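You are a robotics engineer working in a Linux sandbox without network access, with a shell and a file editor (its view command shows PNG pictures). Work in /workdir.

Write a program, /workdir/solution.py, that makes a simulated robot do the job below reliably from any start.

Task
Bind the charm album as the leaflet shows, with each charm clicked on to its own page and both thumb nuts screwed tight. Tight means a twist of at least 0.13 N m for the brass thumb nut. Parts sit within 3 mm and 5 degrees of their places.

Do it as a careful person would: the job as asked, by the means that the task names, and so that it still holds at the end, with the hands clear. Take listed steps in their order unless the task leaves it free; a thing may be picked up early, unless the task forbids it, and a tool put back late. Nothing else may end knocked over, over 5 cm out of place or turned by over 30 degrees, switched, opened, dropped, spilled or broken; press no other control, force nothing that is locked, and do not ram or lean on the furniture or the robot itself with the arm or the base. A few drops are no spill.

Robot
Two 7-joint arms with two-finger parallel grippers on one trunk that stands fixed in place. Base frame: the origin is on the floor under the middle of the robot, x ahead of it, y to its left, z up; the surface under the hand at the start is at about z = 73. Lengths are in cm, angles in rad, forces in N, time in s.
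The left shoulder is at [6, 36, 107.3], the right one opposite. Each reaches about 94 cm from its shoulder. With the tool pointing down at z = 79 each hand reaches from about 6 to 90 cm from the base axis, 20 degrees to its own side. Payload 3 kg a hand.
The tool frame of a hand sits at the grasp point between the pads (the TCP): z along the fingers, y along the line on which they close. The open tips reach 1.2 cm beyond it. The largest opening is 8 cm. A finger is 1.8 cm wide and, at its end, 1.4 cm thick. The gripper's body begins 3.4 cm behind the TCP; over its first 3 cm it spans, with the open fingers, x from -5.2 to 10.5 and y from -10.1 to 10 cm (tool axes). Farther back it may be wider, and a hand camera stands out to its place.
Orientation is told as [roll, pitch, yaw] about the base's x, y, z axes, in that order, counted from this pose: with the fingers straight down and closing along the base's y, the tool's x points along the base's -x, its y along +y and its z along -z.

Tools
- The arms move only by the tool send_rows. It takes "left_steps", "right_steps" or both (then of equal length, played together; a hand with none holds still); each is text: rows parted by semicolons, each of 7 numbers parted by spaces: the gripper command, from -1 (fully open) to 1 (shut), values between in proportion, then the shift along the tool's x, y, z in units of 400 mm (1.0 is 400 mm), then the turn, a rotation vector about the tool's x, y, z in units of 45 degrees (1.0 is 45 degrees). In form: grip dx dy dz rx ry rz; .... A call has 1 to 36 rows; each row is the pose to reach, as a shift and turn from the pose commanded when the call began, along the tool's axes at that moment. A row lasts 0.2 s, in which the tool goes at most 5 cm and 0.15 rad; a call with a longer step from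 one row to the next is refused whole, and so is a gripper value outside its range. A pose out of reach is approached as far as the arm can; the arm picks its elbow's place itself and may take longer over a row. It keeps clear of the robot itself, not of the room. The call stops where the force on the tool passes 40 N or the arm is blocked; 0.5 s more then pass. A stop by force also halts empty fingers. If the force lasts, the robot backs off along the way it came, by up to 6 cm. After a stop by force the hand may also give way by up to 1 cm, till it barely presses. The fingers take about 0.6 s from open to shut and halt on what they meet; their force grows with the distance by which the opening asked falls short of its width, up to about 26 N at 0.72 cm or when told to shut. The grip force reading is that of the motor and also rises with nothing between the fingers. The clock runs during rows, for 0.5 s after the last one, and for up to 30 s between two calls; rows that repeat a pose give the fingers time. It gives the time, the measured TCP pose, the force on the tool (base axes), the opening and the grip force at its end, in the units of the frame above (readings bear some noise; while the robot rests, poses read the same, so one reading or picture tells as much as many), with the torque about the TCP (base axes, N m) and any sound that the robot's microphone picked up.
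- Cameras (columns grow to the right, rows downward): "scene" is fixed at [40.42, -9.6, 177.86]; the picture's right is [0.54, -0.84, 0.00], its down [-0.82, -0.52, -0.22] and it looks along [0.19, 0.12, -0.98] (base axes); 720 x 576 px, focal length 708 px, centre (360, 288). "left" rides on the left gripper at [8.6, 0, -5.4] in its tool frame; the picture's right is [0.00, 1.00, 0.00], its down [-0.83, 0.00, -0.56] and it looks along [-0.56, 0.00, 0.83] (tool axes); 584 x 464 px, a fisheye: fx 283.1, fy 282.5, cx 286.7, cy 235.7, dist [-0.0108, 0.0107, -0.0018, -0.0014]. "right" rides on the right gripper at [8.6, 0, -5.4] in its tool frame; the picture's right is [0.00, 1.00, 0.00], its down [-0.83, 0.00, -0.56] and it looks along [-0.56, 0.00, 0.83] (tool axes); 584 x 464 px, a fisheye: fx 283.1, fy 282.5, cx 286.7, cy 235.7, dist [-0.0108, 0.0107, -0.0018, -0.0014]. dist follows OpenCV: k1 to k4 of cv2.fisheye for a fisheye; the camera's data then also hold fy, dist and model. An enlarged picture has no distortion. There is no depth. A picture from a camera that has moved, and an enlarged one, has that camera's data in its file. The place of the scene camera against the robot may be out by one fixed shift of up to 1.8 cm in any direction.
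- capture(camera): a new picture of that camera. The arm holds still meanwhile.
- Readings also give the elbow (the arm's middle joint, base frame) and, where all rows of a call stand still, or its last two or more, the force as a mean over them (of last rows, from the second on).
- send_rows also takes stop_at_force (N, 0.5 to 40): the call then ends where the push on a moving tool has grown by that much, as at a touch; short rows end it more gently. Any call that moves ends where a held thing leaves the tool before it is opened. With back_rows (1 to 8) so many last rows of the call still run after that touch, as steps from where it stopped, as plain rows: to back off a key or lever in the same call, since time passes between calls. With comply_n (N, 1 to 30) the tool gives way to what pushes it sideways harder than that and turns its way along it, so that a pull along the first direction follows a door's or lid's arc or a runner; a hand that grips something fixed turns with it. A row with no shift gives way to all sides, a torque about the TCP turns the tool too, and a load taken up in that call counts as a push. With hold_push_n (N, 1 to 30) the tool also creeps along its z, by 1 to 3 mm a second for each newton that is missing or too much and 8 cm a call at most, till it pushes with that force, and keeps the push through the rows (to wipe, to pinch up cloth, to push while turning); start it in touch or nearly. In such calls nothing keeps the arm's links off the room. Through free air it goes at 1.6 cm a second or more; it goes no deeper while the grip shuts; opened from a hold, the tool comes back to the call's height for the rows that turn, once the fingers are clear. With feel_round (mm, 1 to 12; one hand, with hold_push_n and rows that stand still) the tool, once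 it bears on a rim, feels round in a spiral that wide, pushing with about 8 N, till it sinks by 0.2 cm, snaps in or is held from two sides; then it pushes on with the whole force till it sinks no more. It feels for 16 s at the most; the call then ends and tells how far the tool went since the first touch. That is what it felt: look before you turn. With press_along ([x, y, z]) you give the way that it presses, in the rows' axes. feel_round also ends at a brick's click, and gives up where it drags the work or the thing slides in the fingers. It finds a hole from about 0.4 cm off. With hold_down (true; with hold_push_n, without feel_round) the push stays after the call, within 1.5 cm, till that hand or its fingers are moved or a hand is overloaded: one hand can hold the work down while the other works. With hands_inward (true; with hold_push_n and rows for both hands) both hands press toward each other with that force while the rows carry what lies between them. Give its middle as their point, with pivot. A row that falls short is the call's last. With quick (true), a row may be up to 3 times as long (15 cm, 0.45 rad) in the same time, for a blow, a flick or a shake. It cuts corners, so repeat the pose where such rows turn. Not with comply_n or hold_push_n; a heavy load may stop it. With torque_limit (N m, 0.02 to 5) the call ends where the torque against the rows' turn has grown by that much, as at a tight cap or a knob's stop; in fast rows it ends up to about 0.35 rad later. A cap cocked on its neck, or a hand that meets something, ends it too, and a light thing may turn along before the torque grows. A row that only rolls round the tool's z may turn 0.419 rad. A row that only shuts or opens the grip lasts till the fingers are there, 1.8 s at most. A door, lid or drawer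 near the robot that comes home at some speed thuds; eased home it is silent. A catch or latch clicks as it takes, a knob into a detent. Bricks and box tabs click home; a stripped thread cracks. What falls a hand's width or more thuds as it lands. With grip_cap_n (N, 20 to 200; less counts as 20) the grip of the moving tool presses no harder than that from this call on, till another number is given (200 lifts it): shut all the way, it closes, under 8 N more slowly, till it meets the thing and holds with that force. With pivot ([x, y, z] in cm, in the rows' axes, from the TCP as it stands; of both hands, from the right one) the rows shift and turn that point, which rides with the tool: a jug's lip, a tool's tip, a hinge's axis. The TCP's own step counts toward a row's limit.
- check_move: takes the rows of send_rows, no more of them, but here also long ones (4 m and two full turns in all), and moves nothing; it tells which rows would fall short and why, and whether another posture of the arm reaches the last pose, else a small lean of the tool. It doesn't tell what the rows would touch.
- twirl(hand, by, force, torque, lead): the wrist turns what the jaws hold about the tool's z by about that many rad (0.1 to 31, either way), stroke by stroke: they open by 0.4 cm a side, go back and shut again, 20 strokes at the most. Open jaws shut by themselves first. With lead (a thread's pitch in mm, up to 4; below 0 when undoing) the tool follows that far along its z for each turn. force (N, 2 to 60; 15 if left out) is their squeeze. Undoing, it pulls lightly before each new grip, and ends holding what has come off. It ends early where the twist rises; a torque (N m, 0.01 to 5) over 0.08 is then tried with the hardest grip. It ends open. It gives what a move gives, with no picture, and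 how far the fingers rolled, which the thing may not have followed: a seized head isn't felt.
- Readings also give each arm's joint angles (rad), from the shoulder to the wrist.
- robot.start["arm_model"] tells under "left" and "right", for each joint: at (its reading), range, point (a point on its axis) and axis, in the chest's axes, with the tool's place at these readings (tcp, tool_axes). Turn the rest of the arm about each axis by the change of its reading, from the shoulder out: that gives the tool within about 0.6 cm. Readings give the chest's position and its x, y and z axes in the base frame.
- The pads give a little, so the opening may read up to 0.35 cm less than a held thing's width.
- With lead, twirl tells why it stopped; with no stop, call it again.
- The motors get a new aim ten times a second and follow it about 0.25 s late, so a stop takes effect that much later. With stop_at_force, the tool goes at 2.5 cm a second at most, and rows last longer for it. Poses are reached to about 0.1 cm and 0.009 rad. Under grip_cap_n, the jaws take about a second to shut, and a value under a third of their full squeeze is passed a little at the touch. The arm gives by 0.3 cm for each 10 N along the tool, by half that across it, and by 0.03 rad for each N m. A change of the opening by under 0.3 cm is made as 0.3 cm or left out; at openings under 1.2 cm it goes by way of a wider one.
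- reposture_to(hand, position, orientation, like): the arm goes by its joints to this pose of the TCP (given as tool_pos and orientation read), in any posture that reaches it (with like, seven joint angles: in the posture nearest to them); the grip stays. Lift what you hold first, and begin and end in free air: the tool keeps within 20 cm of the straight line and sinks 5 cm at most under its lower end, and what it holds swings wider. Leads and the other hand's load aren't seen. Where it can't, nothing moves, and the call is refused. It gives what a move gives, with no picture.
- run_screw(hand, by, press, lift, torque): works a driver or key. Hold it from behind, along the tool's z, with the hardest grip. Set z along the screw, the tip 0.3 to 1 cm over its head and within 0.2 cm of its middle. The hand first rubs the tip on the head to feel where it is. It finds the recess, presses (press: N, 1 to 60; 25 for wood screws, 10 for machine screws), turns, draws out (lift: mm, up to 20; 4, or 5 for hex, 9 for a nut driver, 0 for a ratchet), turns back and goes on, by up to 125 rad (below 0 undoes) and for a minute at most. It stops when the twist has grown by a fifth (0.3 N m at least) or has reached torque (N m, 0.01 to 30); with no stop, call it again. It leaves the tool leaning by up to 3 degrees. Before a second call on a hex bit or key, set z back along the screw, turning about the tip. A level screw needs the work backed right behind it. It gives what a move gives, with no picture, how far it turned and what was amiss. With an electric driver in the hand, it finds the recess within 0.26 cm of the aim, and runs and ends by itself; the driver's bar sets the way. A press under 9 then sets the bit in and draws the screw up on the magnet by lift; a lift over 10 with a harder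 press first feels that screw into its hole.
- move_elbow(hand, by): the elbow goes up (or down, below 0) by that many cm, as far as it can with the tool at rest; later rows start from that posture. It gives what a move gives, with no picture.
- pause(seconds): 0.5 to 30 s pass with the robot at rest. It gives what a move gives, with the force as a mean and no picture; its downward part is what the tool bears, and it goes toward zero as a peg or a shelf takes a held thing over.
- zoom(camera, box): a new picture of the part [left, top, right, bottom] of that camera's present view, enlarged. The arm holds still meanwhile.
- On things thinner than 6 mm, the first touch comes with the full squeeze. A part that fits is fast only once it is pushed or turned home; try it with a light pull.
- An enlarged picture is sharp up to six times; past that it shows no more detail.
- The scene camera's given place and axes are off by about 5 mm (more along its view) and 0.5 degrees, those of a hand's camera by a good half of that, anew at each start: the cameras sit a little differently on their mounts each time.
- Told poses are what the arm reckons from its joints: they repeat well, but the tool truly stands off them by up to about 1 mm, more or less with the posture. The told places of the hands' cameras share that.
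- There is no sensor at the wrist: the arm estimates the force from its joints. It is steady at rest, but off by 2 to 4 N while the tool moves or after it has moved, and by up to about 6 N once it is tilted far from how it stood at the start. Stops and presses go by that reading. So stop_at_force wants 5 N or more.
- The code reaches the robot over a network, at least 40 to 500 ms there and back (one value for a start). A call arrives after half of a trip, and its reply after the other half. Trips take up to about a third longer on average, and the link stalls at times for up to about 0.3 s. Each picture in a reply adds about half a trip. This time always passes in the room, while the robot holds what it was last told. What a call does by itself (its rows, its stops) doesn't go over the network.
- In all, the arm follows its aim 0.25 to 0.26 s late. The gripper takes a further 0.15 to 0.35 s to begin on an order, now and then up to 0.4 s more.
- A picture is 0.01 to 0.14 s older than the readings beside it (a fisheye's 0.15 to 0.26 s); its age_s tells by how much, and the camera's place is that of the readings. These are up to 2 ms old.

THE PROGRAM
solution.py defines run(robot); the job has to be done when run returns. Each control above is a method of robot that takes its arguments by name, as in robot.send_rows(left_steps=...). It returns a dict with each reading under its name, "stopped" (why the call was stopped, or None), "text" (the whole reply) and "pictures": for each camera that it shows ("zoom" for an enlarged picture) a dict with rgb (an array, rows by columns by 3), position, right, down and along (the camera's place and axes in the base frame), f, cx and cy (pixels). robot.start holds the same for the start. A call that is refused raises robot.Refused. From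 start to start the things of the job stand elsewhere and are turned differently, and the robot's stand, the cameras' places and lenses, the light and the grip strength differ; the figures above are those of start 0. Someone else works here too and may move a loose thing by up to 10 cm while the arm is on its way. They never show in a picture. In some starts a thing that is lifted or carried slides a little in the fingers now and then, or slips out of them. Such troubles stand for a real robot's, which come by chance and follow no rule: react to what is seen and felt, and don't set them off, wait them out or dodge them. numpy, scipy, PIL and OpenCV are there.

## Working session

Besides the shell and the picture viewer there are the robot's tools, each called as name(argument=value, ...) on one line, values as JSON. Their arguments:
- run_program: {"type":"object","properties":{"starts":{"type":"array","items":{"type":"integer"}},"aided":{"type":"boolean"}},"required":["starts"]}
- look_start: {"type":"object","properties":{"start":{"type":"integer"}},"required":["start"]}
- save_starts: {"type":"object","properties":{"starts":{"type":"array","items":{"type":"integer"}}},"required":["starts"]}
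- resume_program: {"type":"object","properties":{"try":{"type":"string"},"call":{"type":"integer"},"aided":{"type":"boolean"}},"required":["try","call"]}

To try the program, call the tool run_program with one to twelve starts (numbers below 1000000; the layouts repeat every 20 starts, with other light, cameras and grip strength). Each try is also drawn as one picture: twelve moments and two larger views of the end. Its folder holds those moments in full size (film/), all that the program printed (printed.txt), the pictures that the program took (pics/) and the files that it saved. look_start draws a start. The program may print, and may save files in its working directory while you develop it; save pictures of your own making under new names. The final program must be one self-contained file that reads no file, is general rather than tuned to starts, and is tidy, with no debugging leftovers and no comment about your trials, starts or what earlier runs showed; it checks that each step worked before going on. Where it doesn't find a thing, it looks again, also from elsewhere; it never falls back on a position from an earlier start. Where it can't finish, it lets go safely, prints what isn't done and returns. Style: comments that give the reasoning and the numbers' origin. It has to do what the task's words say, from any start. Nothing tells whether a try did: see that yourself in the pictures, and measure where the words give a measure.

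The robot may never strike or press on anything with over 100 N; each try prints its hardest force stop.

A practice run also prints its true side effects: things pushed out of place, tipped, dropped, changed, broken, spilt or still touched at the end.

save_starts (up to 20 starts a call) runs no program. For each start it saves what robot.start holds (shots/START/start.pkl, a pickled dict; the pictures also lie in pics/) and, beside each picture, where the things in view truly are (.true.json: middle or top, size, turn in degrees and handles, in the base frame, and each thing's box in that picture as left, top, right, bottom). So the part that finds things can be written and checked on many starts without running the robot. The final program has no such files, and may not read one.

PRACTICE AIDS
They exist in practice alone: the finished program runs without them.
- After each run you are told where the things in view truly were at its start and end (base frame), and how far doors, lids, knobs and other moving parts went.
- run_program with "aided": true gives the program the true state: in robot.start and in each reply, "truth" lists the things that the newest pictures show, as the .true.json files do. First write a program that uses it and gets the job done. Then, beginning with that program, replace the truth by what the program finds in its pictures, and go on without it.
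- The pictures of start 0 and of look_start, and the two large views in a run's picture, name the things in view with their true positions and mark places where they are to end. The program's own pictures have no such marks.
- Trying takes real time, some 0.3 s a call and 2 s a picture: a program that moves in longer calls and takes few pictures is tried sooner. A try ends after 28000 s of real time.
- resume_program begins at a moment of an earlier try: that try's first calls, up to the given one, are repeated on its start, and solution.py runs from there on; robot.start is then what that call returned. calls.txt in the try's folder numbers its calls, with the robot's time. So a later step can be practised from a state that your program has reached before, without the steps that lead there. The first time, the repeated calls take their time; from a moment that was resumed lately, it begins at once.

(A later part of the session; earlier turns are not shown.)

```bash
cd /workdir && cat src/s7_*.py
```

```text
# --------------------------------------------------------------------------- moving and looking

class Arms:
    """The two hands over the bench. One works at a time; the other waits at its own side."""

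    def __init__(self, robot):
        self.hands = [Hand(robot, "left"), Hand(robot, "right")]
        self.bench = Bench()

    def nearest(self, tool):
        """The hand for that pose: the one at work while it reaches, else the nearer."""
        return min(self.hands, key=lambda hand: (not hand.reaches(tool), hand.stretch(tool) - 10 * hand.is_out()))

    def clearance(self, hand, tool, terrain):
        gaps = hand.gap, hand.gap if hand.part else hand.opening
        lift = terrain.lift(tool, min(gaps), abs(gaps[1] - gaps[0]) / 2)
        if hand.part:
            lift = max(lift, terrain.sunk(apply(tool @ hand.load, hand.part.shape.solid), terrain.wide))
        return -lift

    def rise(self, hand, least=0.0, **options):
        """Goes straight up, by least cm or more, till the hand and its load are clear of everything."""
        height = max(least, 1.6 - self.clearance(hand, hand.tool, self.bench.terrain()))
        if height > 0 or options:
            hand.move(raised(hand.tool, height), step=1.5, **options)

    def travel(self, hand, goal):
        """Goes up, across and down, 1.5 cm over everything and no higher, so what slips out falls little."""
        for other in self.hands:
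            if other is not hand and goal is not hand.home and other.is_out() and not other.part:
                self.travel(other, other.home)
        # Once the arm has been stopped or has fallen short, it allows for something that isn't on the map.
        terrain, headroom = self.bench.terrain(), 4.0 if hand.beyond else 1.5
        stops = [hand.tool] + hand.way([goal], 3.5, 0.135)
        fine = [hand.tool] + hand.way(stops[1:], 0.9, 0.04)
        needs = np.array([tool[2, 3] + max(0.0, headroom - self.clearance(hand, tool, terrain)) for tool in fine])
        reach = len(fine) // (len(stops) - 1) + 1
        for i, at in enumerate(np.linspace(0, len(fine) - 1, len(stops)).round().astype(int)):
            near = slice(max(0, at - reach), at + reach + 1)
            low = [need for need, tool in zip(needs[near], fine[near]) if need > tool[2, 3]]
            stops[i] = raised(stops[i], max(low + [stops[i][2, 3]]) - stops[i][2, 3])
        # The arm cuts corners, so it dwells at the top of a climb and of a descent.
        first = [stops[0]] * 2 if stops[0][2, 3] > hand.tool[2, 3] + 0.1 else []
        last = [stops[-1], goal] if stops[-1][2, 3] > goal[2, 3] + 0.1 else []
        # A picture is a quarter second old, so the arm also rests a little at its goal.
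        stopped = hand.move(*first, *stops[1:], *last, goal, goal)
        if not stopped and np.greater(apart(hand.tool, goal), (0.4, 2)).any():
            debug("short", hand.side, change(goal, hand.tool), hand.reply[hand.side + "_joint angles"], hand.stretch(goal), hand.wrist(goal), hand.reply["text"][-300:])
            stopped = hand.move(goal, goal)
        hand.check_grip()
        if stopped or np.greater(apart(hand.tool, goal), (0.7, 3)).any():
            hand.beyond.append(goal)
            raise Trouble(f"the {hand.side} arm didn't get to its goal: {stopped or 'it fell short'}")

    def vantages(self, hand, points, stance):
        """Poses of the tool, turned as in stance, from which its camera sees the points; with their costs."""
        middle = (points.max(0) + points.min(0)) / 2
        for offset in grid(span(10, 2), span(10, 2), (11, 14, 18, 24)):
            tool = pose(middle + offset - stance[:3, :3] @ hand.mount[:3, 3], stance[:3, :3])
            camera = tool @ hand.mount
            if -offset @ camera[:3, 2] > 0.67 * norm(offset) and hand.reaches(tool):
                # Some 20 degrees off the vertical a picture shows heights and still pins the place well.
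                slant = np.degrees(np.arctan2(norm(offset[:2]), offset[2]))
                aside = np.degrees(np.arccos(-offset @ camera[:3, 2] / norm(offset)))
                view = View(hand.lens, camera, self.bench.screens() + hand.screens(tool))
                hidden = 1 - view.shows(points, 20).mean()
                yield 20 * hidden + abs(slant - 20) / 10 + aside / 30 + offset[2] / 4, tool

    def look(self, hand, points, margin):
        view = hand.look(points, margin)
        view.screens += self.bench.screens()
        return view

    def looks(self, hand, points, stance, count, margin=0.8, needed=True):
        """Pictures of the points from count places some way apart, the tool turned as in stance if it can be."""
        terrain = self.bench.terrain()
        views, used, options = [], [], []
        for yaw in (0, 90, -90, 180):
            options += self.vantages(hand, points, turn("z", yaw) @ stance)
            while len(views) < count:
                options.sort(key=lambda option: option[0] + norm((option[1] - hand.tool)[:3, 3]) / 20)
                tool = next((tool for cost, tool in options if (cost < 16 or yaw == 180)
                             and all(norm(((tool - other) @ hand.mount)[:2, 3]) > 5 for other in used)
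                             and self.clearance(hand, tool, terrain) > 1.5), None)
                if tool is None:
                    break
                used.append(tool)
                self.travel(hand, tool)
                views.append(self.look(hand, points, margin))
            if views:
                break
        if needed and not views:
            raise Trouble(f"the {hand.side} hand finds no place to look from")
        return views

    def overview(self, x, y, hand=None):
        """A picture some 40 cm square round that place on the board, from 38 cm up; with its hand and pose."""
        tool = tool_pose(apply(self.bench.board, (x, y - 4, 32.3)), heading(self.bench.board) + 90)
        hand = hand or self.nearest(tool)
        self.travel(hand, tool)
        # This part of the fisheye's picture lies between straight down and the fingers.
        return hand.picture([147, 0, 427, 280]), hand, hand.tool

    # ----- the first survey

    def calibrate(self, hand, page):
        """Finds the true place of a hand's camera, which is told only to about half a centimetre."""
        shots = []
        for offset in ((0, 0, 11), (-6, 5, 11), (-6, -5, 14)):
            self.travel(hand, tool_pose(page.frame[:3, 3] + offset))
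            shots.append((hand.look(page.solid(), 1.8), hand.tool))
        pads = pad_edges(hand.gap)
        sides = [View(hand.look(apply(hand.tool, (0, side * 4.6, 0.2)), 2.0).picture, hand.mount) for side in (1, -1)]
        shift, share = locate(pads, sides, [pose(p) for p in grid(*[span(1.2, 0.4)] * 3)],
                              grid(*[span(0.25, 0.05)] * 3), np.array([1, 1, 1, 0.01, 0.01, 0.01]), 0.05, 4)
        mount = inv(shift) @ hand.mount
        for view, tool in shots:
            view.camera = tool @ mount
        frames = [raised(page.frame, z) @ turn("z", yaw) for z, yaw in grid(span(0.8, 0.4), span(3, 1))]
        lying, _ = locate(PAGE, [view for view, _ in shots], frames, grid(span(1.8, 0.1), span(1.8, 0.1), [0]),
                          LEVEL * (1, 1, 5, 1, 1, 1))
        mount, lying, fit = fit_mount(mount, pads, [(view, np.eye(4)) for view in sides],
                                      levelled(lying, lying[2, 3]), shots)
        debug("calibrated", hand.side, share, fit, lying[:3, 3], untwist(inv(hand.mount) @ mount))
        if min(share, fit) < 0.7:
            return False
        hand.mount, page.frame = mount, lying
        return True

    def set_board(self, board):
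        self.bench.board = self.bench.album = board
        for page in self.bench.pages:
            page.frame = board @ RAILS[page.colour]

    def spot_board(self):
        """Finds the board roughly in both fisheyes' whole pictures, taken from well over the leaflet's top."""
        for ahead in (54, 44, 64):
            for hand in self.hands:
                hand.move(tool_pose((ahead, 24 * hand.sign, TABLE_HEIGHT + 37)), step=3.5)
            board = find_board([hand.picture() for hand in self.hands], TABLE_HEIGHT)
            if board is not None:
                return board
        raise Trouble("the board with the pages can't be found")

    def survey(self):
        """Calibrates both cameras, and finds the board, the leaflet and the loose parts."""
        bench = self.bench
        self.set_board(self.spot_board())
        shots, heights = [], []
        for hand in self.hands:
            shots += [self.overview(-x * hand.sign, -2, hand) for x in (11, 33)]
            # A black page's edges hardly show against their own shadow, so it is no good for this.
            near = sorted((page for page in bench.pages if page.colour != "black"),
                          key=lambda page: norm(page.frame[:3, 3] - hand.shoulder))[:2]
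            page = next((page for page in near * 2 if self.calibrate(hand, page)), None)
            if page is None:
                raise Trouble(f"the {hand.side} camera can't be calibrated")
            heights.append(page.frame[2, 3] - RAILS[page.colour][2, 3])
        for view, hand, tool in shots:
            view.camera = tool @ hand.mount
        views = [view for view, _, _ in shots]
        board = fit_board(views, levelled(bench.board, np.mean(heights)))
        if board is None:
            views += [self.overview(x, -6)[0] for x in (22, 0, -22)]
            board = fit_board(views, levelled(bench.board, np.mean(heights)))
        if board is None:
            raise Trouble("the board's edges can't be made out")
        self.set_board(levelled(board, np.mean(heights)))
        for view, hand, _ in shots[::2]:
            hand.cast = view.grey(bench.greys())
        bench.leaflet = fit_leaflet(views, bench.board)
        debug("board", bench.board[:3, 3], heading(bench.board), bench.leaflet is not None)
        find_parts(bench, views)
        if any(part.frame is None for part in bench.parts):
            find_parts(bench, [self.overview(x, 2)[0] for x in (38, 20, 0, -20, -38)])

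    # ----- single parts

    def inspect(self, part):
        """Takes a close look at a part that may lie askew. Says whether it is there."""
        place, stance = part.frame[:3, 3], turn("z", heading(self.bench.board) + 90) @ DOWN
        hand = self.nearest(pose(place + 8 * UP) @ stance)
        views = self.looks(hand, part.solid(), stance, 2, margin=2.2, needed=False)
        frame, share, fill, _ = fit_loose(self.bench, part, views, place, 1.8, close=True)
        debug("inspected", part.name, share, fill, tilt(frame) if share else 0, view=views, shape=part.shape, frame=frame)
        if share < 0.45 or share + fill / 2 < 0.72 or not self.bench.admits(part.shape, frame):
            self.bench.doubted.append(place)
            part.lose(place)
            return False
        part.frame, part.rough = frame, False
        return True

    def seek(self, part):
        """Looks for a lost part: round its last place, then all over; on the board, the pages and the album."""
        rounds = [[(x, y) for x in xs] for xs, y in (((-33, -11, 11, 33), -2), ((42, 22, 0, -22, -42), -7),
                                                     ((-27, -5, 5, 27), 3))]
        if part.last is not None:
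            x, y, _ = apply(inv(self.bench.board), part.last)
            rounds.insert(0, [(x + aside, np.clip(y, -7, 3)) for aside in (-7, 7)])
        for places in rounds:
            views = [self.overview(*place)[0] for place in places]
            debug("seek", part.name, view=views)
            for height in (None, RAILS_Z + 0.7, self.bench.stack() + 0.6):
                find_parts(self.bench, views, height)
                if part.frame is not None and self.inspect(part):
                    return
        raise Trouble(f"the {part.name} can't be found")

    def sight(self, hand, part):
        """Measures a part anew from where the hand is, as someone may have moved it. Says whether it could."""
        view, shape = self.look(hand, part.solid(), 1.2), part.shape
        frames = [part.frame @ turn("z", yaw) for yaw in span(4, 1 if shape is PAGE else 4)]
        doubt = LEVEL * (1, 1, 0.4, 1, 1, 1) if is_flat(part.frame) else np.repeat([0.15, 0.1], 3)
        frame, share = locate(shape, [view], frames, grid(span(0.6, 0.1), span(0.6, 0.1), [0]), doubt, guess=part.frame)
        debug("sight", part.name, share, (frame - part.frame)[:3, 3], view=view, shape=shape, frame=frame)
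        seen = share > 0.6 and view.shows(part.solid()).mean() > 0.5
        if seen:
            part.frame = frame
        return seen

    def weigh_up(self, hand):
        """Measures how the held part sits between the pads, as it may have turned or slid there."""
        shape = hand.part.shape
        view = hand.look(apply(hand.tool @ hand.load, shape.solid), 1.0)
        view.screens.pop()
        load, share = held_fit(shape, view, hand.tool, hand.load)
        debug("held", hand.part.name, share, load[:3, 3], change(hand.load, load), hand.gap, tool=hand.tool, load=hand.load, view=view, shape=shape, frame=hand.tool @ load)
        if share > 0.5:
            hand.load = inv(hand.tool) @ facing(hand.part, hand.tool @ load, [view], self.bench.greys())
        return share > 0.5

    def find_seat(self, hand, stance):
        """Measures what the held part goes on to: the back cover has play in its jig, and a page on the posts."""
        bench, page = self.bench, hand.part.page
        album = levelled(bench.album, bench.board[2, 3])
        if page:
            shape, expected, doubt = PAGE, levelled(page.frame, (album @ page.seat)[2, 3]), LEVEL * (1, 1, 1, 4, 4, 1)
            points = apply(expected, PAGE.solid[PAGE.solid[:, 0] > -2])
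        else:
            feet = [foot for foot in PAGE.holes[:2]
                    if not any(nut.bound and np.allclose(nut.seat[:2, 3], foot) for nut in bench.nuts)]
            shape, expected = Posts(feet, bench.stack()), album
            doubt = LEVEL * (1, 1, 1, 1, 1, 1 if len(feet) > 1 else 0.01)
            heights = np.linspace(max(bench.stack(), 2.5), POST_HEIGHT, 5)
            points = apply(album, np.vstack([at_height(feet, height) for height in heights]))
        views = self.looks(hand, points, stance, 2)
        spine = pose((SPINE_X, 0, 0))
        frames = [expected @ spine @ turn("z", yaw) @ inv(spine) for yaw in span(3, 1.5)]
        frame, share = locate(shape, views, frames, grid(span(0.5, 0.05), span(0.5, 0.05), span(0.15, 0.05)),
                              doubt, 0.05, guess=expected)
        debug("seat", share, change(expected @ spine, frame @ spine), view=views, shape=shape, frame=frame)
        if share < 0.45:
            raise Trouble(f"the place for the {hand.part.name} can't be made out")
        if page:
            page.frame = frame
        else:
            bench.album = frame
```

```bash
cd /workdir && cat src/s8_*.py
```

```text
# --------------------------------------------------------------------------- the job

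# Six ways round, each followed by its opposite, so that the loose back cover is not walked to one side.
AROUND = at_height(polar(1, (0, 180, 60, 240, 120, 300)))
# The posts' pitch as measured, in cm, and the twist for the nuts: a third over the 0.13 N m asked.
PITCH, TWIST = 0.075, 0.175
# Jaws 0.45 cm clear of a nut also clear the other post; a TCP 0.9 cm over its middle keeps the tips off the page.
NUT_OPENING, NUT_BITE = 2 * NUT.radius + 0.9, 0.9
TRIES = 12


class Job(Arms):
    """Takes the parts one by one and binds them."""

    upset = False

    # ----- taking and laying down

    def plan(self, part):
        return plans(part, self.hands, self.bench.seat(part), self.bench.terrain(without=[part]))

    def choose(self, parts):
        """Of parts that are alike: the one in hand or mislaid, else one that the album will wall in, or an easy one."""
        def cost(part):
            if part.held or part.last is not None and part.frame is None:
                return -100.0
            if part.frame is None:
                return 200.0
            ease = next((grasp.cost for grasp in self.plan(part)), 100.0)
            haste = 30 * (part.last is not None) + 15 * self.is_walled_in(part, len(LEAVES))
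            return ease + min(12.0, apart(part.frame, self.bench.album)[0]) - haste

        loose = [part for part in parts if not part.bound]
        return loose[0] if len(loose) == 1 else min(loose, key=cost)

    def approach(self, part):
        """Brings a hand over a part, checks that it lies as thought, and gives the grasp for it."""
        for _ in range(5):
            options = self.plan(part)
            if not options or len(part.failed) > 2:
                self.make_room(part)
                continue
            grasp, planned = options[0], part.frame
            grasp.hand.opening = min(OPEN, grasp.width + 2 * grasp.spare)
            self.travel(grasp.hand, raised(grasp.tool, 3.5))
            sighted = self.sight(grasp.hand, part)
            if not (sighted or self.inspect(part)):
                self.seek(part)
            part.frame = alike(part.shape, part.frame, planned)
            if np.less(apart(planned, part.frame), (0.4, 6)).all():
                grasp = grasp._replace(tool=part.frame @ inv(planned) @ grasp.tool)
                if not sighted:
                    self.travel(grasp.hand, raised(grasp.tool, 3.5))
                return grasp
        raise Trouble(f"the {part.name} can't be measured well enough")

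    def take(self, part):
        """Picks a part up, and gives the hand that holds it."""
        for hand in self.hands:
            if hand.part:
                self.lay_down(hand)
        if part.frame is None or part.rough and not self.inspect(part):
            self.seek(part)
        grasp = self.approach(part)
        hand, aside = grasp.hand, pose(way_out(part, grasp, self.bench))
        debug("grasp", part.name, hand.side, grasp.cost, grasp.width, grasp.spare, hand.wrist(grasp.tool), tilt(grasp.tool), grasp.load[:3, 3], aside[:3, 3])
        hand.move(raised(grasp.tool, 1.3), step=1.2)
        hand.touch(grasp.tool, step=0.45)
        if hand.tool[2, 3] > grasp.tool[2, 3] + 0.25:
            part.failed.append(grasp.tool)
            for other in self.bench.loose():
                other.rough |= norm((other.frame - part.frame)[:2, 3]) < other.shape.radius + part.shape.radius + 2
            raise Trouble(f"the fingers met something beside the {part.name}")
        hand.part, hand.load, hand.width = part, grasp.load, grasp.width
        part.frame, part.held, part.balked = None, True, 0
        hand.move(aside @ hand.tool, aside @ raised(hand.tool, 2.5), step=1.0, grip=SHUT)
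        if not hand.holds():
            part.failed.append(grasp.tool)
        hand.check_grip()
        self.weigh_up(hand)
        return hand

    def hand_with(self, part):
        return next((hand for hand in self.hands if hand.part is part), None) or self.take(part)

    def let_go(self, hand, frame):
        part, hand.part = hand.part, None
        part.frame, part.held = frame, False
        self.rise(hand, grip=min(OPEN, max(hand.width, hand.gap) + 2 * RELEASE))

    def lay_down(self, hand):
        """Lays the held part on a free spot of the board, if it can on one from which it goes straight on."""
        part, bench = hand.part, self.bench
        options = list(islice(resting_places(part, hand, bench), 0, 60, 5))
        if not options:
            raise Trouble(f"there is no room to lay the {part.name} down")
        now, later = bench.terrain(), bench.terrain(more=[bench.stack_solid(len(LEAVES))])

        def serves(option):
            lying = copy(part)
            lying.frame = option[1]
            return any(direct_plans(lying, bench.seat(part), now, grasps(lying, self.hands, later)[:30]))

        tool, frame = next(filter(serves, options), options[0])
        debug("lay down", part.name, apply(inv(bench.board), frame[:3, 3]), tilt(tool @ hand.load))
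        self.travel(hand, raised(tool, 1.5))
        hand.touch(tool, step=0.45)
        part.rough, part.last = not (is_flat(hand.tool @ hand.load) and hand.holds()), frame[:3, 3]
        self.let_go(hand, frame)

    def turn_over(self, giver):
        """Passes a charm whose back is to the palm to the other hand, face to face, and gives that hand."""
        part, board = giver.part, self.bench.board
        taker = next(hand for hand in self.hands if hand is not giver)
        # Both tools lie level, rolled by 45 degrees so that their jaws cross; each then needs 10 cm under it.
        lying = -45 * giver.sign, (-giver.sign * np.pi / 2, 0, 0)
        self.travel(giver, tool_pose((board[0, 3] - 10, 0, board[2, 3] + 14), *lying))
        self.weigh_up(giver)
        frame = giver.tool @ giver.load
        tool = tool_pose(frame[:3, 3] + giver.tool[:3, 2], 45 * taker.sign, np.negative(lying[1]))
        width = 2 * np.abs(part.shape.solid @ frame[:3, :3].T @ tool[:3, 1]).max()
        taker.opening = width + 1.4
        self.travel(taker, tool @ pose((0, 0, -6)))
        try:
            taker.move(tool @ pose((0, 0, -1.5)), step=1.5)
            taker.touch(tool)
            debug("meet", change(tool, taker.tool), width, view=taker.look(frame[:3, 3], 3.0), shape=part.shape, frame=frame)
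            taker.move(taker.tool, grip=SHUT)
            taker.part, taker.load, taker.width = part, inv(taker.tool) @ frame, width
        finally:
            leaver = giver if taker.holds() else taker
            debug("met", taker.gap, taker.reply[taker.side + "_wrist_force"], taker.holds())
            leaver.part = None
            leaver.move(leaver.tool @ pose((0, 0, -8)), step=2.0, grip=width + 1.4)
        if leaver is taker:
            raise Trouble(f"the {taker.side} hand gets no hold of the {part.name}")
        self.weigh_up(taker)
        return taker

    def shove(self, part, hand, start, stop, end):
        """Pushes a part along with the shut fingertips, and finds it again."""
        debug("shove", part.name, hand.side, apply(inv(self.bench.board), [start[:3, 3], stop[:3, 3]]), hand.wrist(start))
        hand.opening = SHUT
        self.travel(hand, raised(start, 2.5))
        hand.touch(start, stop, step=0.45)
        part.lose(end)
        self.rise(hand, 1.0)
        self.seek(part)

    def make_room(self, part):
        """For a part that no hand gets at: pushes it into the open, or moves the neighbour that bars the way."""
        bench = self.bench
        part.failed.clear()
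        options = shoves(part, self.hands, bench)
        if options:
            # Each time another way is tried.
            part.shoved += 1
            return self.shove(part, *options[5 * (part.shoved - 1) % len(options)])
        others = sorted((other for other in bench.loose() if other is not part),
                        key=lambda other: (other.shape is PAGE, apart(other.frame, part.frame)[0]))
        for other in others:
            if (apart(other.frame, part.frame)[0] < 12 and self.plan(other)
                    and grasps(part, self.hands, bench.terrain(without=[part, other]))):
                return self.lay_down(self.take(other))
        # It may be no part at all but a piece of the leaflet, so the search starts afresh.
        bench.doubted.append(part.frame[:3, 3])
        part.lose(None)
        raise Trouble(f"no hand can get at the {part.name}")

    def is_walled_in(self, part, level):
        """Whether no hand could get at a part, or at a nut upright, once the album has that many leaves."""
        if part.frame is None or apart(part.frame, self.bench.album)[0] > 16:
            return False
        terrain = self.bench.terrain([part] + self.bench.pages[:level], [self.bench.stack_solid(level)])
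        return not any(part.shape is not NUT or is_flat(grasp.tool) for grasp in grasps(part, self.hands, terrain))

    def regain(self):
        """After a mishap: lifts the hands clear, and notes what has left the jaws or sits wrongly in them."""
        for hand in self.hands:
            place = hand.part and (hand.tool @ hand.load)[:3, 3]
            # The jaws are set first: left shut on a nut that is on its thread, they would lift the album.
            self.rise(hand, 2.0 if hand.reply["stopped"] else 0.0, grip=hand.opening)
            if hand.part and not hand.holds():
                hand.move(raised(hand.tool, 1.0))
                if hand.gap < 0.2:
                    hand.part.lose(place)
                    hand.part = None
                elif not hand.holds():
                    hand.width = hand.gap
                    self.lay_down(hand)

    def persist(self, step, *arguments, tries=None):
        """Tries a step till it has worked, and gathers up after each mishap."""
        for hand in self.hands:
            hand.beyond.clear()
        for _ in range(tries or TRIES):
            try:
                if self.upset:
                    self.regain()
                    self.upset = False
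                return step(*arguments)
            except Trouble as trouble:
                print(f"Trying again: {trouble}.")
                last, self.upset = trouble, True
        raise last

    # ----- putting parts on the album

    def way_in(self, hand):
        """The tool's pose with the held part on its seat, and how far over that it has to stop."""
        bench, part = self.bench, hand.part
        way = placing(part, hand, hand.load, hand.width, bench.seat(part), bench.terrain())
        if way is None or part.balked > 2:
            self.lay_down(hand)
            raise Trouble(f"the {part.name} has to be taken anew to go on the album")
        return way[1:]

    def peck(self, hand, tool, end, enough):
        """Lowers the held part to end cm over its seat; it counts as on once it is under enough.

        Where it lands on a tip, it lifts and tries round about, 0.15 cm aside, which is what the pointed
        tips forgive. Where it catches on the ledge, it is rocked to and fro under a light push.
        """
        def height():
            hand.check_grip()
            return hand.tool[2, 3] - tool[2, 3]

        level = entry(hand.part)
        for aim in [tool] + [pose(0.15 * way) @ tool for way in AROUND]:
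            above = raised(aim, level + 0.25)
            hand.touch(raised(hand.tool, max(0.0, level + 0.25 - height())), above, above, raised(aim, end))
            debug("peck", (aim - tool)[:2, 3], (hand.tool - aim)[:2, 3], height(), level, end, hand.reply[hand.side + "_wrist_force"])
            if height() < max(enough, level - 0.5):
                break
        # The arm gives 0.05 cm for each newton, so these depths push with 4 to 10 N.
        for sway, depth in ((0.2, 0.2), (0.3, 0.35), (0.3, 0.5)):
            if enough <= height() < level - 0.5:
                low = raised(aim, height() - depth)
                hand.move(low, *[pose(sway * way) @ low for way in AROUND], low, step=0.25, stop_at_force=25)
                debug("rock", sway, (hand.tool - low)[:3, 3], height(), hand.reply["stopped"] and hand.reply["stopped"][:20], hand.reply[hand.side + "_wrist_force"])
                hand.touch(raised(aim, end))
                debug("rocked", height())
        if height() >= enough:
            raise Trouble(f"the {hand.part.name} doesn't go on")

    def set_on(self, hand):
        """Brings the held part down over its posts or its pin."""
        part = hand.part
        part.balked += 1
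        self.find_seat(hand, self.way_in(hand)[0])
        self.travel(hand, raised(self.way_in(hand)[0], entry(part) + 1.0))
        self.weigh_up(hand)
        tool, short = self.way_in(hand)
        if np.greater(apart(hand.tool, raised(tool, entry(part) + 1.0)), (0.5, 4)).any():
            self.travel(hand, raised(tool, entry(part) + 1.0))
        if len(part.shape.holes) > 1:
            self.peck(hand, tool, short + 0.05, short + 0.3)
        else:
            self.peck(hand, tool, -0.4, entry(part) / 2)
        # The hand may also have come down because the part gave way between the pads.
        self.weigh_up(hand)
        seat, frame = raised(self.bench.seat(part), short), hand.tool @ hand.load
        if apart(seat, frame)[0] > 0.6 or tilt(frame) > 7:
            raise Trouble(f"the {part.name} has shifted in the fingers")

    def is_seated(self, hand, part):
        """Looks at a part's seat. If it isn't well on it, notes where it is instead, or that it is lost."""
        seat = self.bench.seat(part)
        hole = pose((part.shape.holes[0, 0], 0, 0))
        for count in (1, 2):
            views = self.looks(hand, apply(seat, part.shape.solid), hand.tool, count, margin=1.5)
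            frame, share = fit_seated(part, seat, views)
            debug("seated", part.name, share, change(seat @ hole, frame @ hole), view=views, shape=part.shape, frame=frame)
            if share > 0.5 and apart(seat @ hole, frame @ hole)[0] < 0.45 and twisted(part.shape, seat, frame) < 4.5:
                part.frame = frame
                return True
        if share > 0.5:
            part.frame = frame
        else:
            part.lose(seat[:3, 3])
        return False

    def tap_down(self, hand, part):
        """Presses with the shut fingertips between the posts on a strip or a page that hangs there."""
        seat, terrain = self.bench.seat(part), self.bench.terrain(without=[part])
        top = apply(seat, (part.shape.holes[0, 0], 0, part.shape.thick / 2))
        tools = [tool_pose(top + UP * TIP, heading(seat) + side) for side in (90, -90)]
        tool = min(tools, key=lambda tool: (not hand.reaches(tool), strain(hand, tool)))
        hand.opening = SHUT
        self.travel(hand, raised(tool, entry(part) + 0.5))
        hand.touch(raised(tool, max(0.0, terrain.body_lift(tool))), step=0.45)
        self.rise(hand)

    def thread(self, parts):
        """Puts a strip or a page over both posts."""
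        part = self.choose(parts)
        # One that slipped out over the posts may have slid down them.
        fell = part.frame is None and not part.held and part.last is not None
        if fell and norm((part.last - self.bench.seat(part)[:3, 3])[:2]) < 1.5:
            hand = self.nearest(tool_pose(part.last))
        else:
            hand = self.hand_with(part)
            self.set_on(hand)
            self.let_go(hand, self.bench.seat(part))
        for _ in range(3):
            if self.is_seated(hand, part):
                part.bound = True
                return
            if part.frame is None:
                self.seek(part)
                break
            self.tap_down(hand, part)
        raise Trouble(f"the {part.name} isn't down on the album")

    def click(self, charm):
        """Presses a charm on to its page's pin till it snaps; the charm under that page bears the push."""
        hand = self.hand_with(charm)
        # Held askew by over 11 degrees it is laid down and taken anew before it is turned over.
        if hand.load[2, 2] > 0.98:
            hand = self.turn_over(hand)
        hand.sounds.clear()
        self.set_on(hand)
        # It snaps at 12 to 22 N. The arm passes a stop by some 4 N, and must stay under the 40 N at
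        # which it backs off by itself and would pull the charm off again.
        for push in (19, 27):
            if "snap" not in hand.sounds:
                stopped = hand.move(raised(hand.tool, -push / 14), step=0.15, stop_at_force=push)
                debug("push", push, stopped, hand.sounds, (hand.tool @ hand.load - self.bench.seat(charm))[:3, 3], hand.reply[hand.side + "_wrist_force"])
                if not stopped:
                    hand.move(raised(hand.tool, push / 14 - 0.25), step=0.5)
        if "snap" not in hand.sounds:
            raise Trouble(f"the {charm.name} doesn't click")
        self.let_go(hand, self.bench.seat(charm))
        charm.bound = self.is_seated(hand, charm) or charm.frame is not None
        if "pop" in hand.sounds or not charm.bound:
            charm.bound = False
            raise Trouble(f"the {charm.name} has come off again")

    def run_down(self, hand, nut, tight):
        """Turns the nut at the jaws toward its pose when tight, and lets go. Says whether the twist was reached."""
        hand.opening = NUT_OPENING
        # It takes some 38 rad; a call of four strokes turns it by 10.4.
        for _ in range(6):
            stopped = hand.note(hand.ask("twirl", hand=hand.side, by=10.4, force=15, torque=TWIST, lead=10 * PITCH))
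            sunk = hand.reply["fingers rolled"] * PITCH / (2 * np.pi)
            nut.frame = raised(tight, max(0.0, nut.frame[2, 3] - tight[2, 3] - sunk))
            debug("twirl", stopped, hand.reply["fingers rolled"], hand.reply["strokes"], (hand.tool - nut.frame)[:3, 3], hand.gap, hand.sounds)
            if stopped:
                break
            # The strokes let the hand wander by a millimetre, so it is set on the nut's axis again.
            hand.touch(pose(nut.frame[:3, 3] + UP * NUT_BITE, hand.tool[:3, :3]))
        self.rise(hand, grip=NUT_OPENING)
        return "torque asked" in str(stopped)

    def screw(self, nuts, foot):
        """Sets a nut on the post at that foot and turns it down tight. One that is on it is never pulled."""
        bench = self.bench
        for nut in nuts:
            nut.seat = nut.seat if nut.bound else nut_seat(foot)
        top = bench.album @ nut_seat(foot)
        nut = next((nut for nut in nuts if nut.frame is not None and apart(nut.frame, top)[0] < 0.9), None)
        if nut:
            tool = tool_pose(nut.frame[:3, 3] + UP * NUT_BITE, heading(bench.album) + 90)
            hand = self.nearest(tool)
            hand.opening = NUT_OPENING
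            self.travel(hand, raised(tool, 2.0))
            hand.touch(tool, step=0.45)
        else:
            nut = self.choose(nuts)
            hand = self.hand_with(nut)
            self.set_on(hand)
            hand.part, nut.held, nut.frame = None, False, bench.seat(nut)
        tight = bench.album @ pose((*foot, STACK + NUT.thick / 2))
        reached = self.run_down(hand, nut, tight)
        views = self.looks(hand, nut.solid(), hand.tool, 2, margin=1.2)
        frame, share = locate(NUT, views, [raised(tight, z) for z in np.arange(-0.2, 1.0, 0.1)],
                              grid(span(0.3, 0.1), span(0.3, 0.1), [0]), LEVEL * (1, 1, 3, 10, 10, 1), guess=nut.frame)
        debug("nut", share, change(tight, frame), view=views, shape=NUT, frame=frame)
        if share > 0.45:
            nut.frame = frame
        elif not reached:
            nut.lose(top[:3, 3])
            self.seek(nut)
        # The pictures give its height to 0.1 cm, and half of its way down the thread is 0.25.
        nut.bound = reached and nut.frame[2, 3] < tight[2, 3] + 0.25
        if not nut.bound:
            raise Trouble(f"the {nut.name} isn't tight on the album")

    # ----- the whole

    def move_aside(self, part):
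        if part.held or part.frame is None or apart(part.frame, self.bench.album)[0] < 16:
            self.lay_down(self.hand_with(part))

    def bind_album(self):
        bench = self.bench
        self.survey()
        for part in sorted((part for part in bench.loose() if part.rough), key=lambda part: part.frame[1, 3]):
            self.persist(self.inspect, part)
        for level, part in [*enumerate(bench.charms, 1), *((len(LEAVES), part) for part in bench.nuts + bench.strips)]:
            # Such a strip is simply used first. If a part can't be moved now, it may be once others are gone.
            if self.is_walled_in(part, level) and not (part.shape is STRIP and self.plan(part)):
                with suppress(Trouble):
                    self.persist(self.move_aside, part, tries=3)
        for level, (page, charm) in enumerate(zip(bench.pages, bench.charms)):
            debug("leaf", level, job=self)
            for strip in bench.strips:
                strip.seat = strip.seat if strip.bound else strip_seat(level)
            self.persist(self.thread, bench.strips)
            self.persist(self.thread, [page])
            self.persist(self.click, charm)
        for foot in PAGE.holes[:2]:
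            debug("nut", foot, job=self)
            self.persist(self.screw, bench.nuts, foot)

    def clear_hands(self):
        """Lays down what a hand still holds, at worst right under it, and takes both hands away from the work."""
        for hand in self.hands:
            if hand.part:
                with suppress(Trouble):
                    self.lay_down(hand)
            if hand.part:
                hand.touch(raised(hand.tool, self.bench.board[2, 3] + TABLE_Z - hand.tool[2, 3]), step=0.45)
                self.let_go(hand, hand.tool @ hand.load)
            if hand.is_out():
                self.travel(hand, hand.home)


def run(robot):
    job = Job(robot)
    try:
        job.bind_album()
    except Trouble as trouble:
        print(f"Giving up: {trouble}.")
    if job.bench.board is not None:
        try:
            job.persist(job.clear_hands)
        except Trouble as trouble:
            print(f"The hands are not clear: {trouble}.")
    left = [part.name for part in job.bench.parts if not part.bound]
    print("Not done: " + ", ".join(left) + "." if left else "The album is bound and both nuts are tight.")
```

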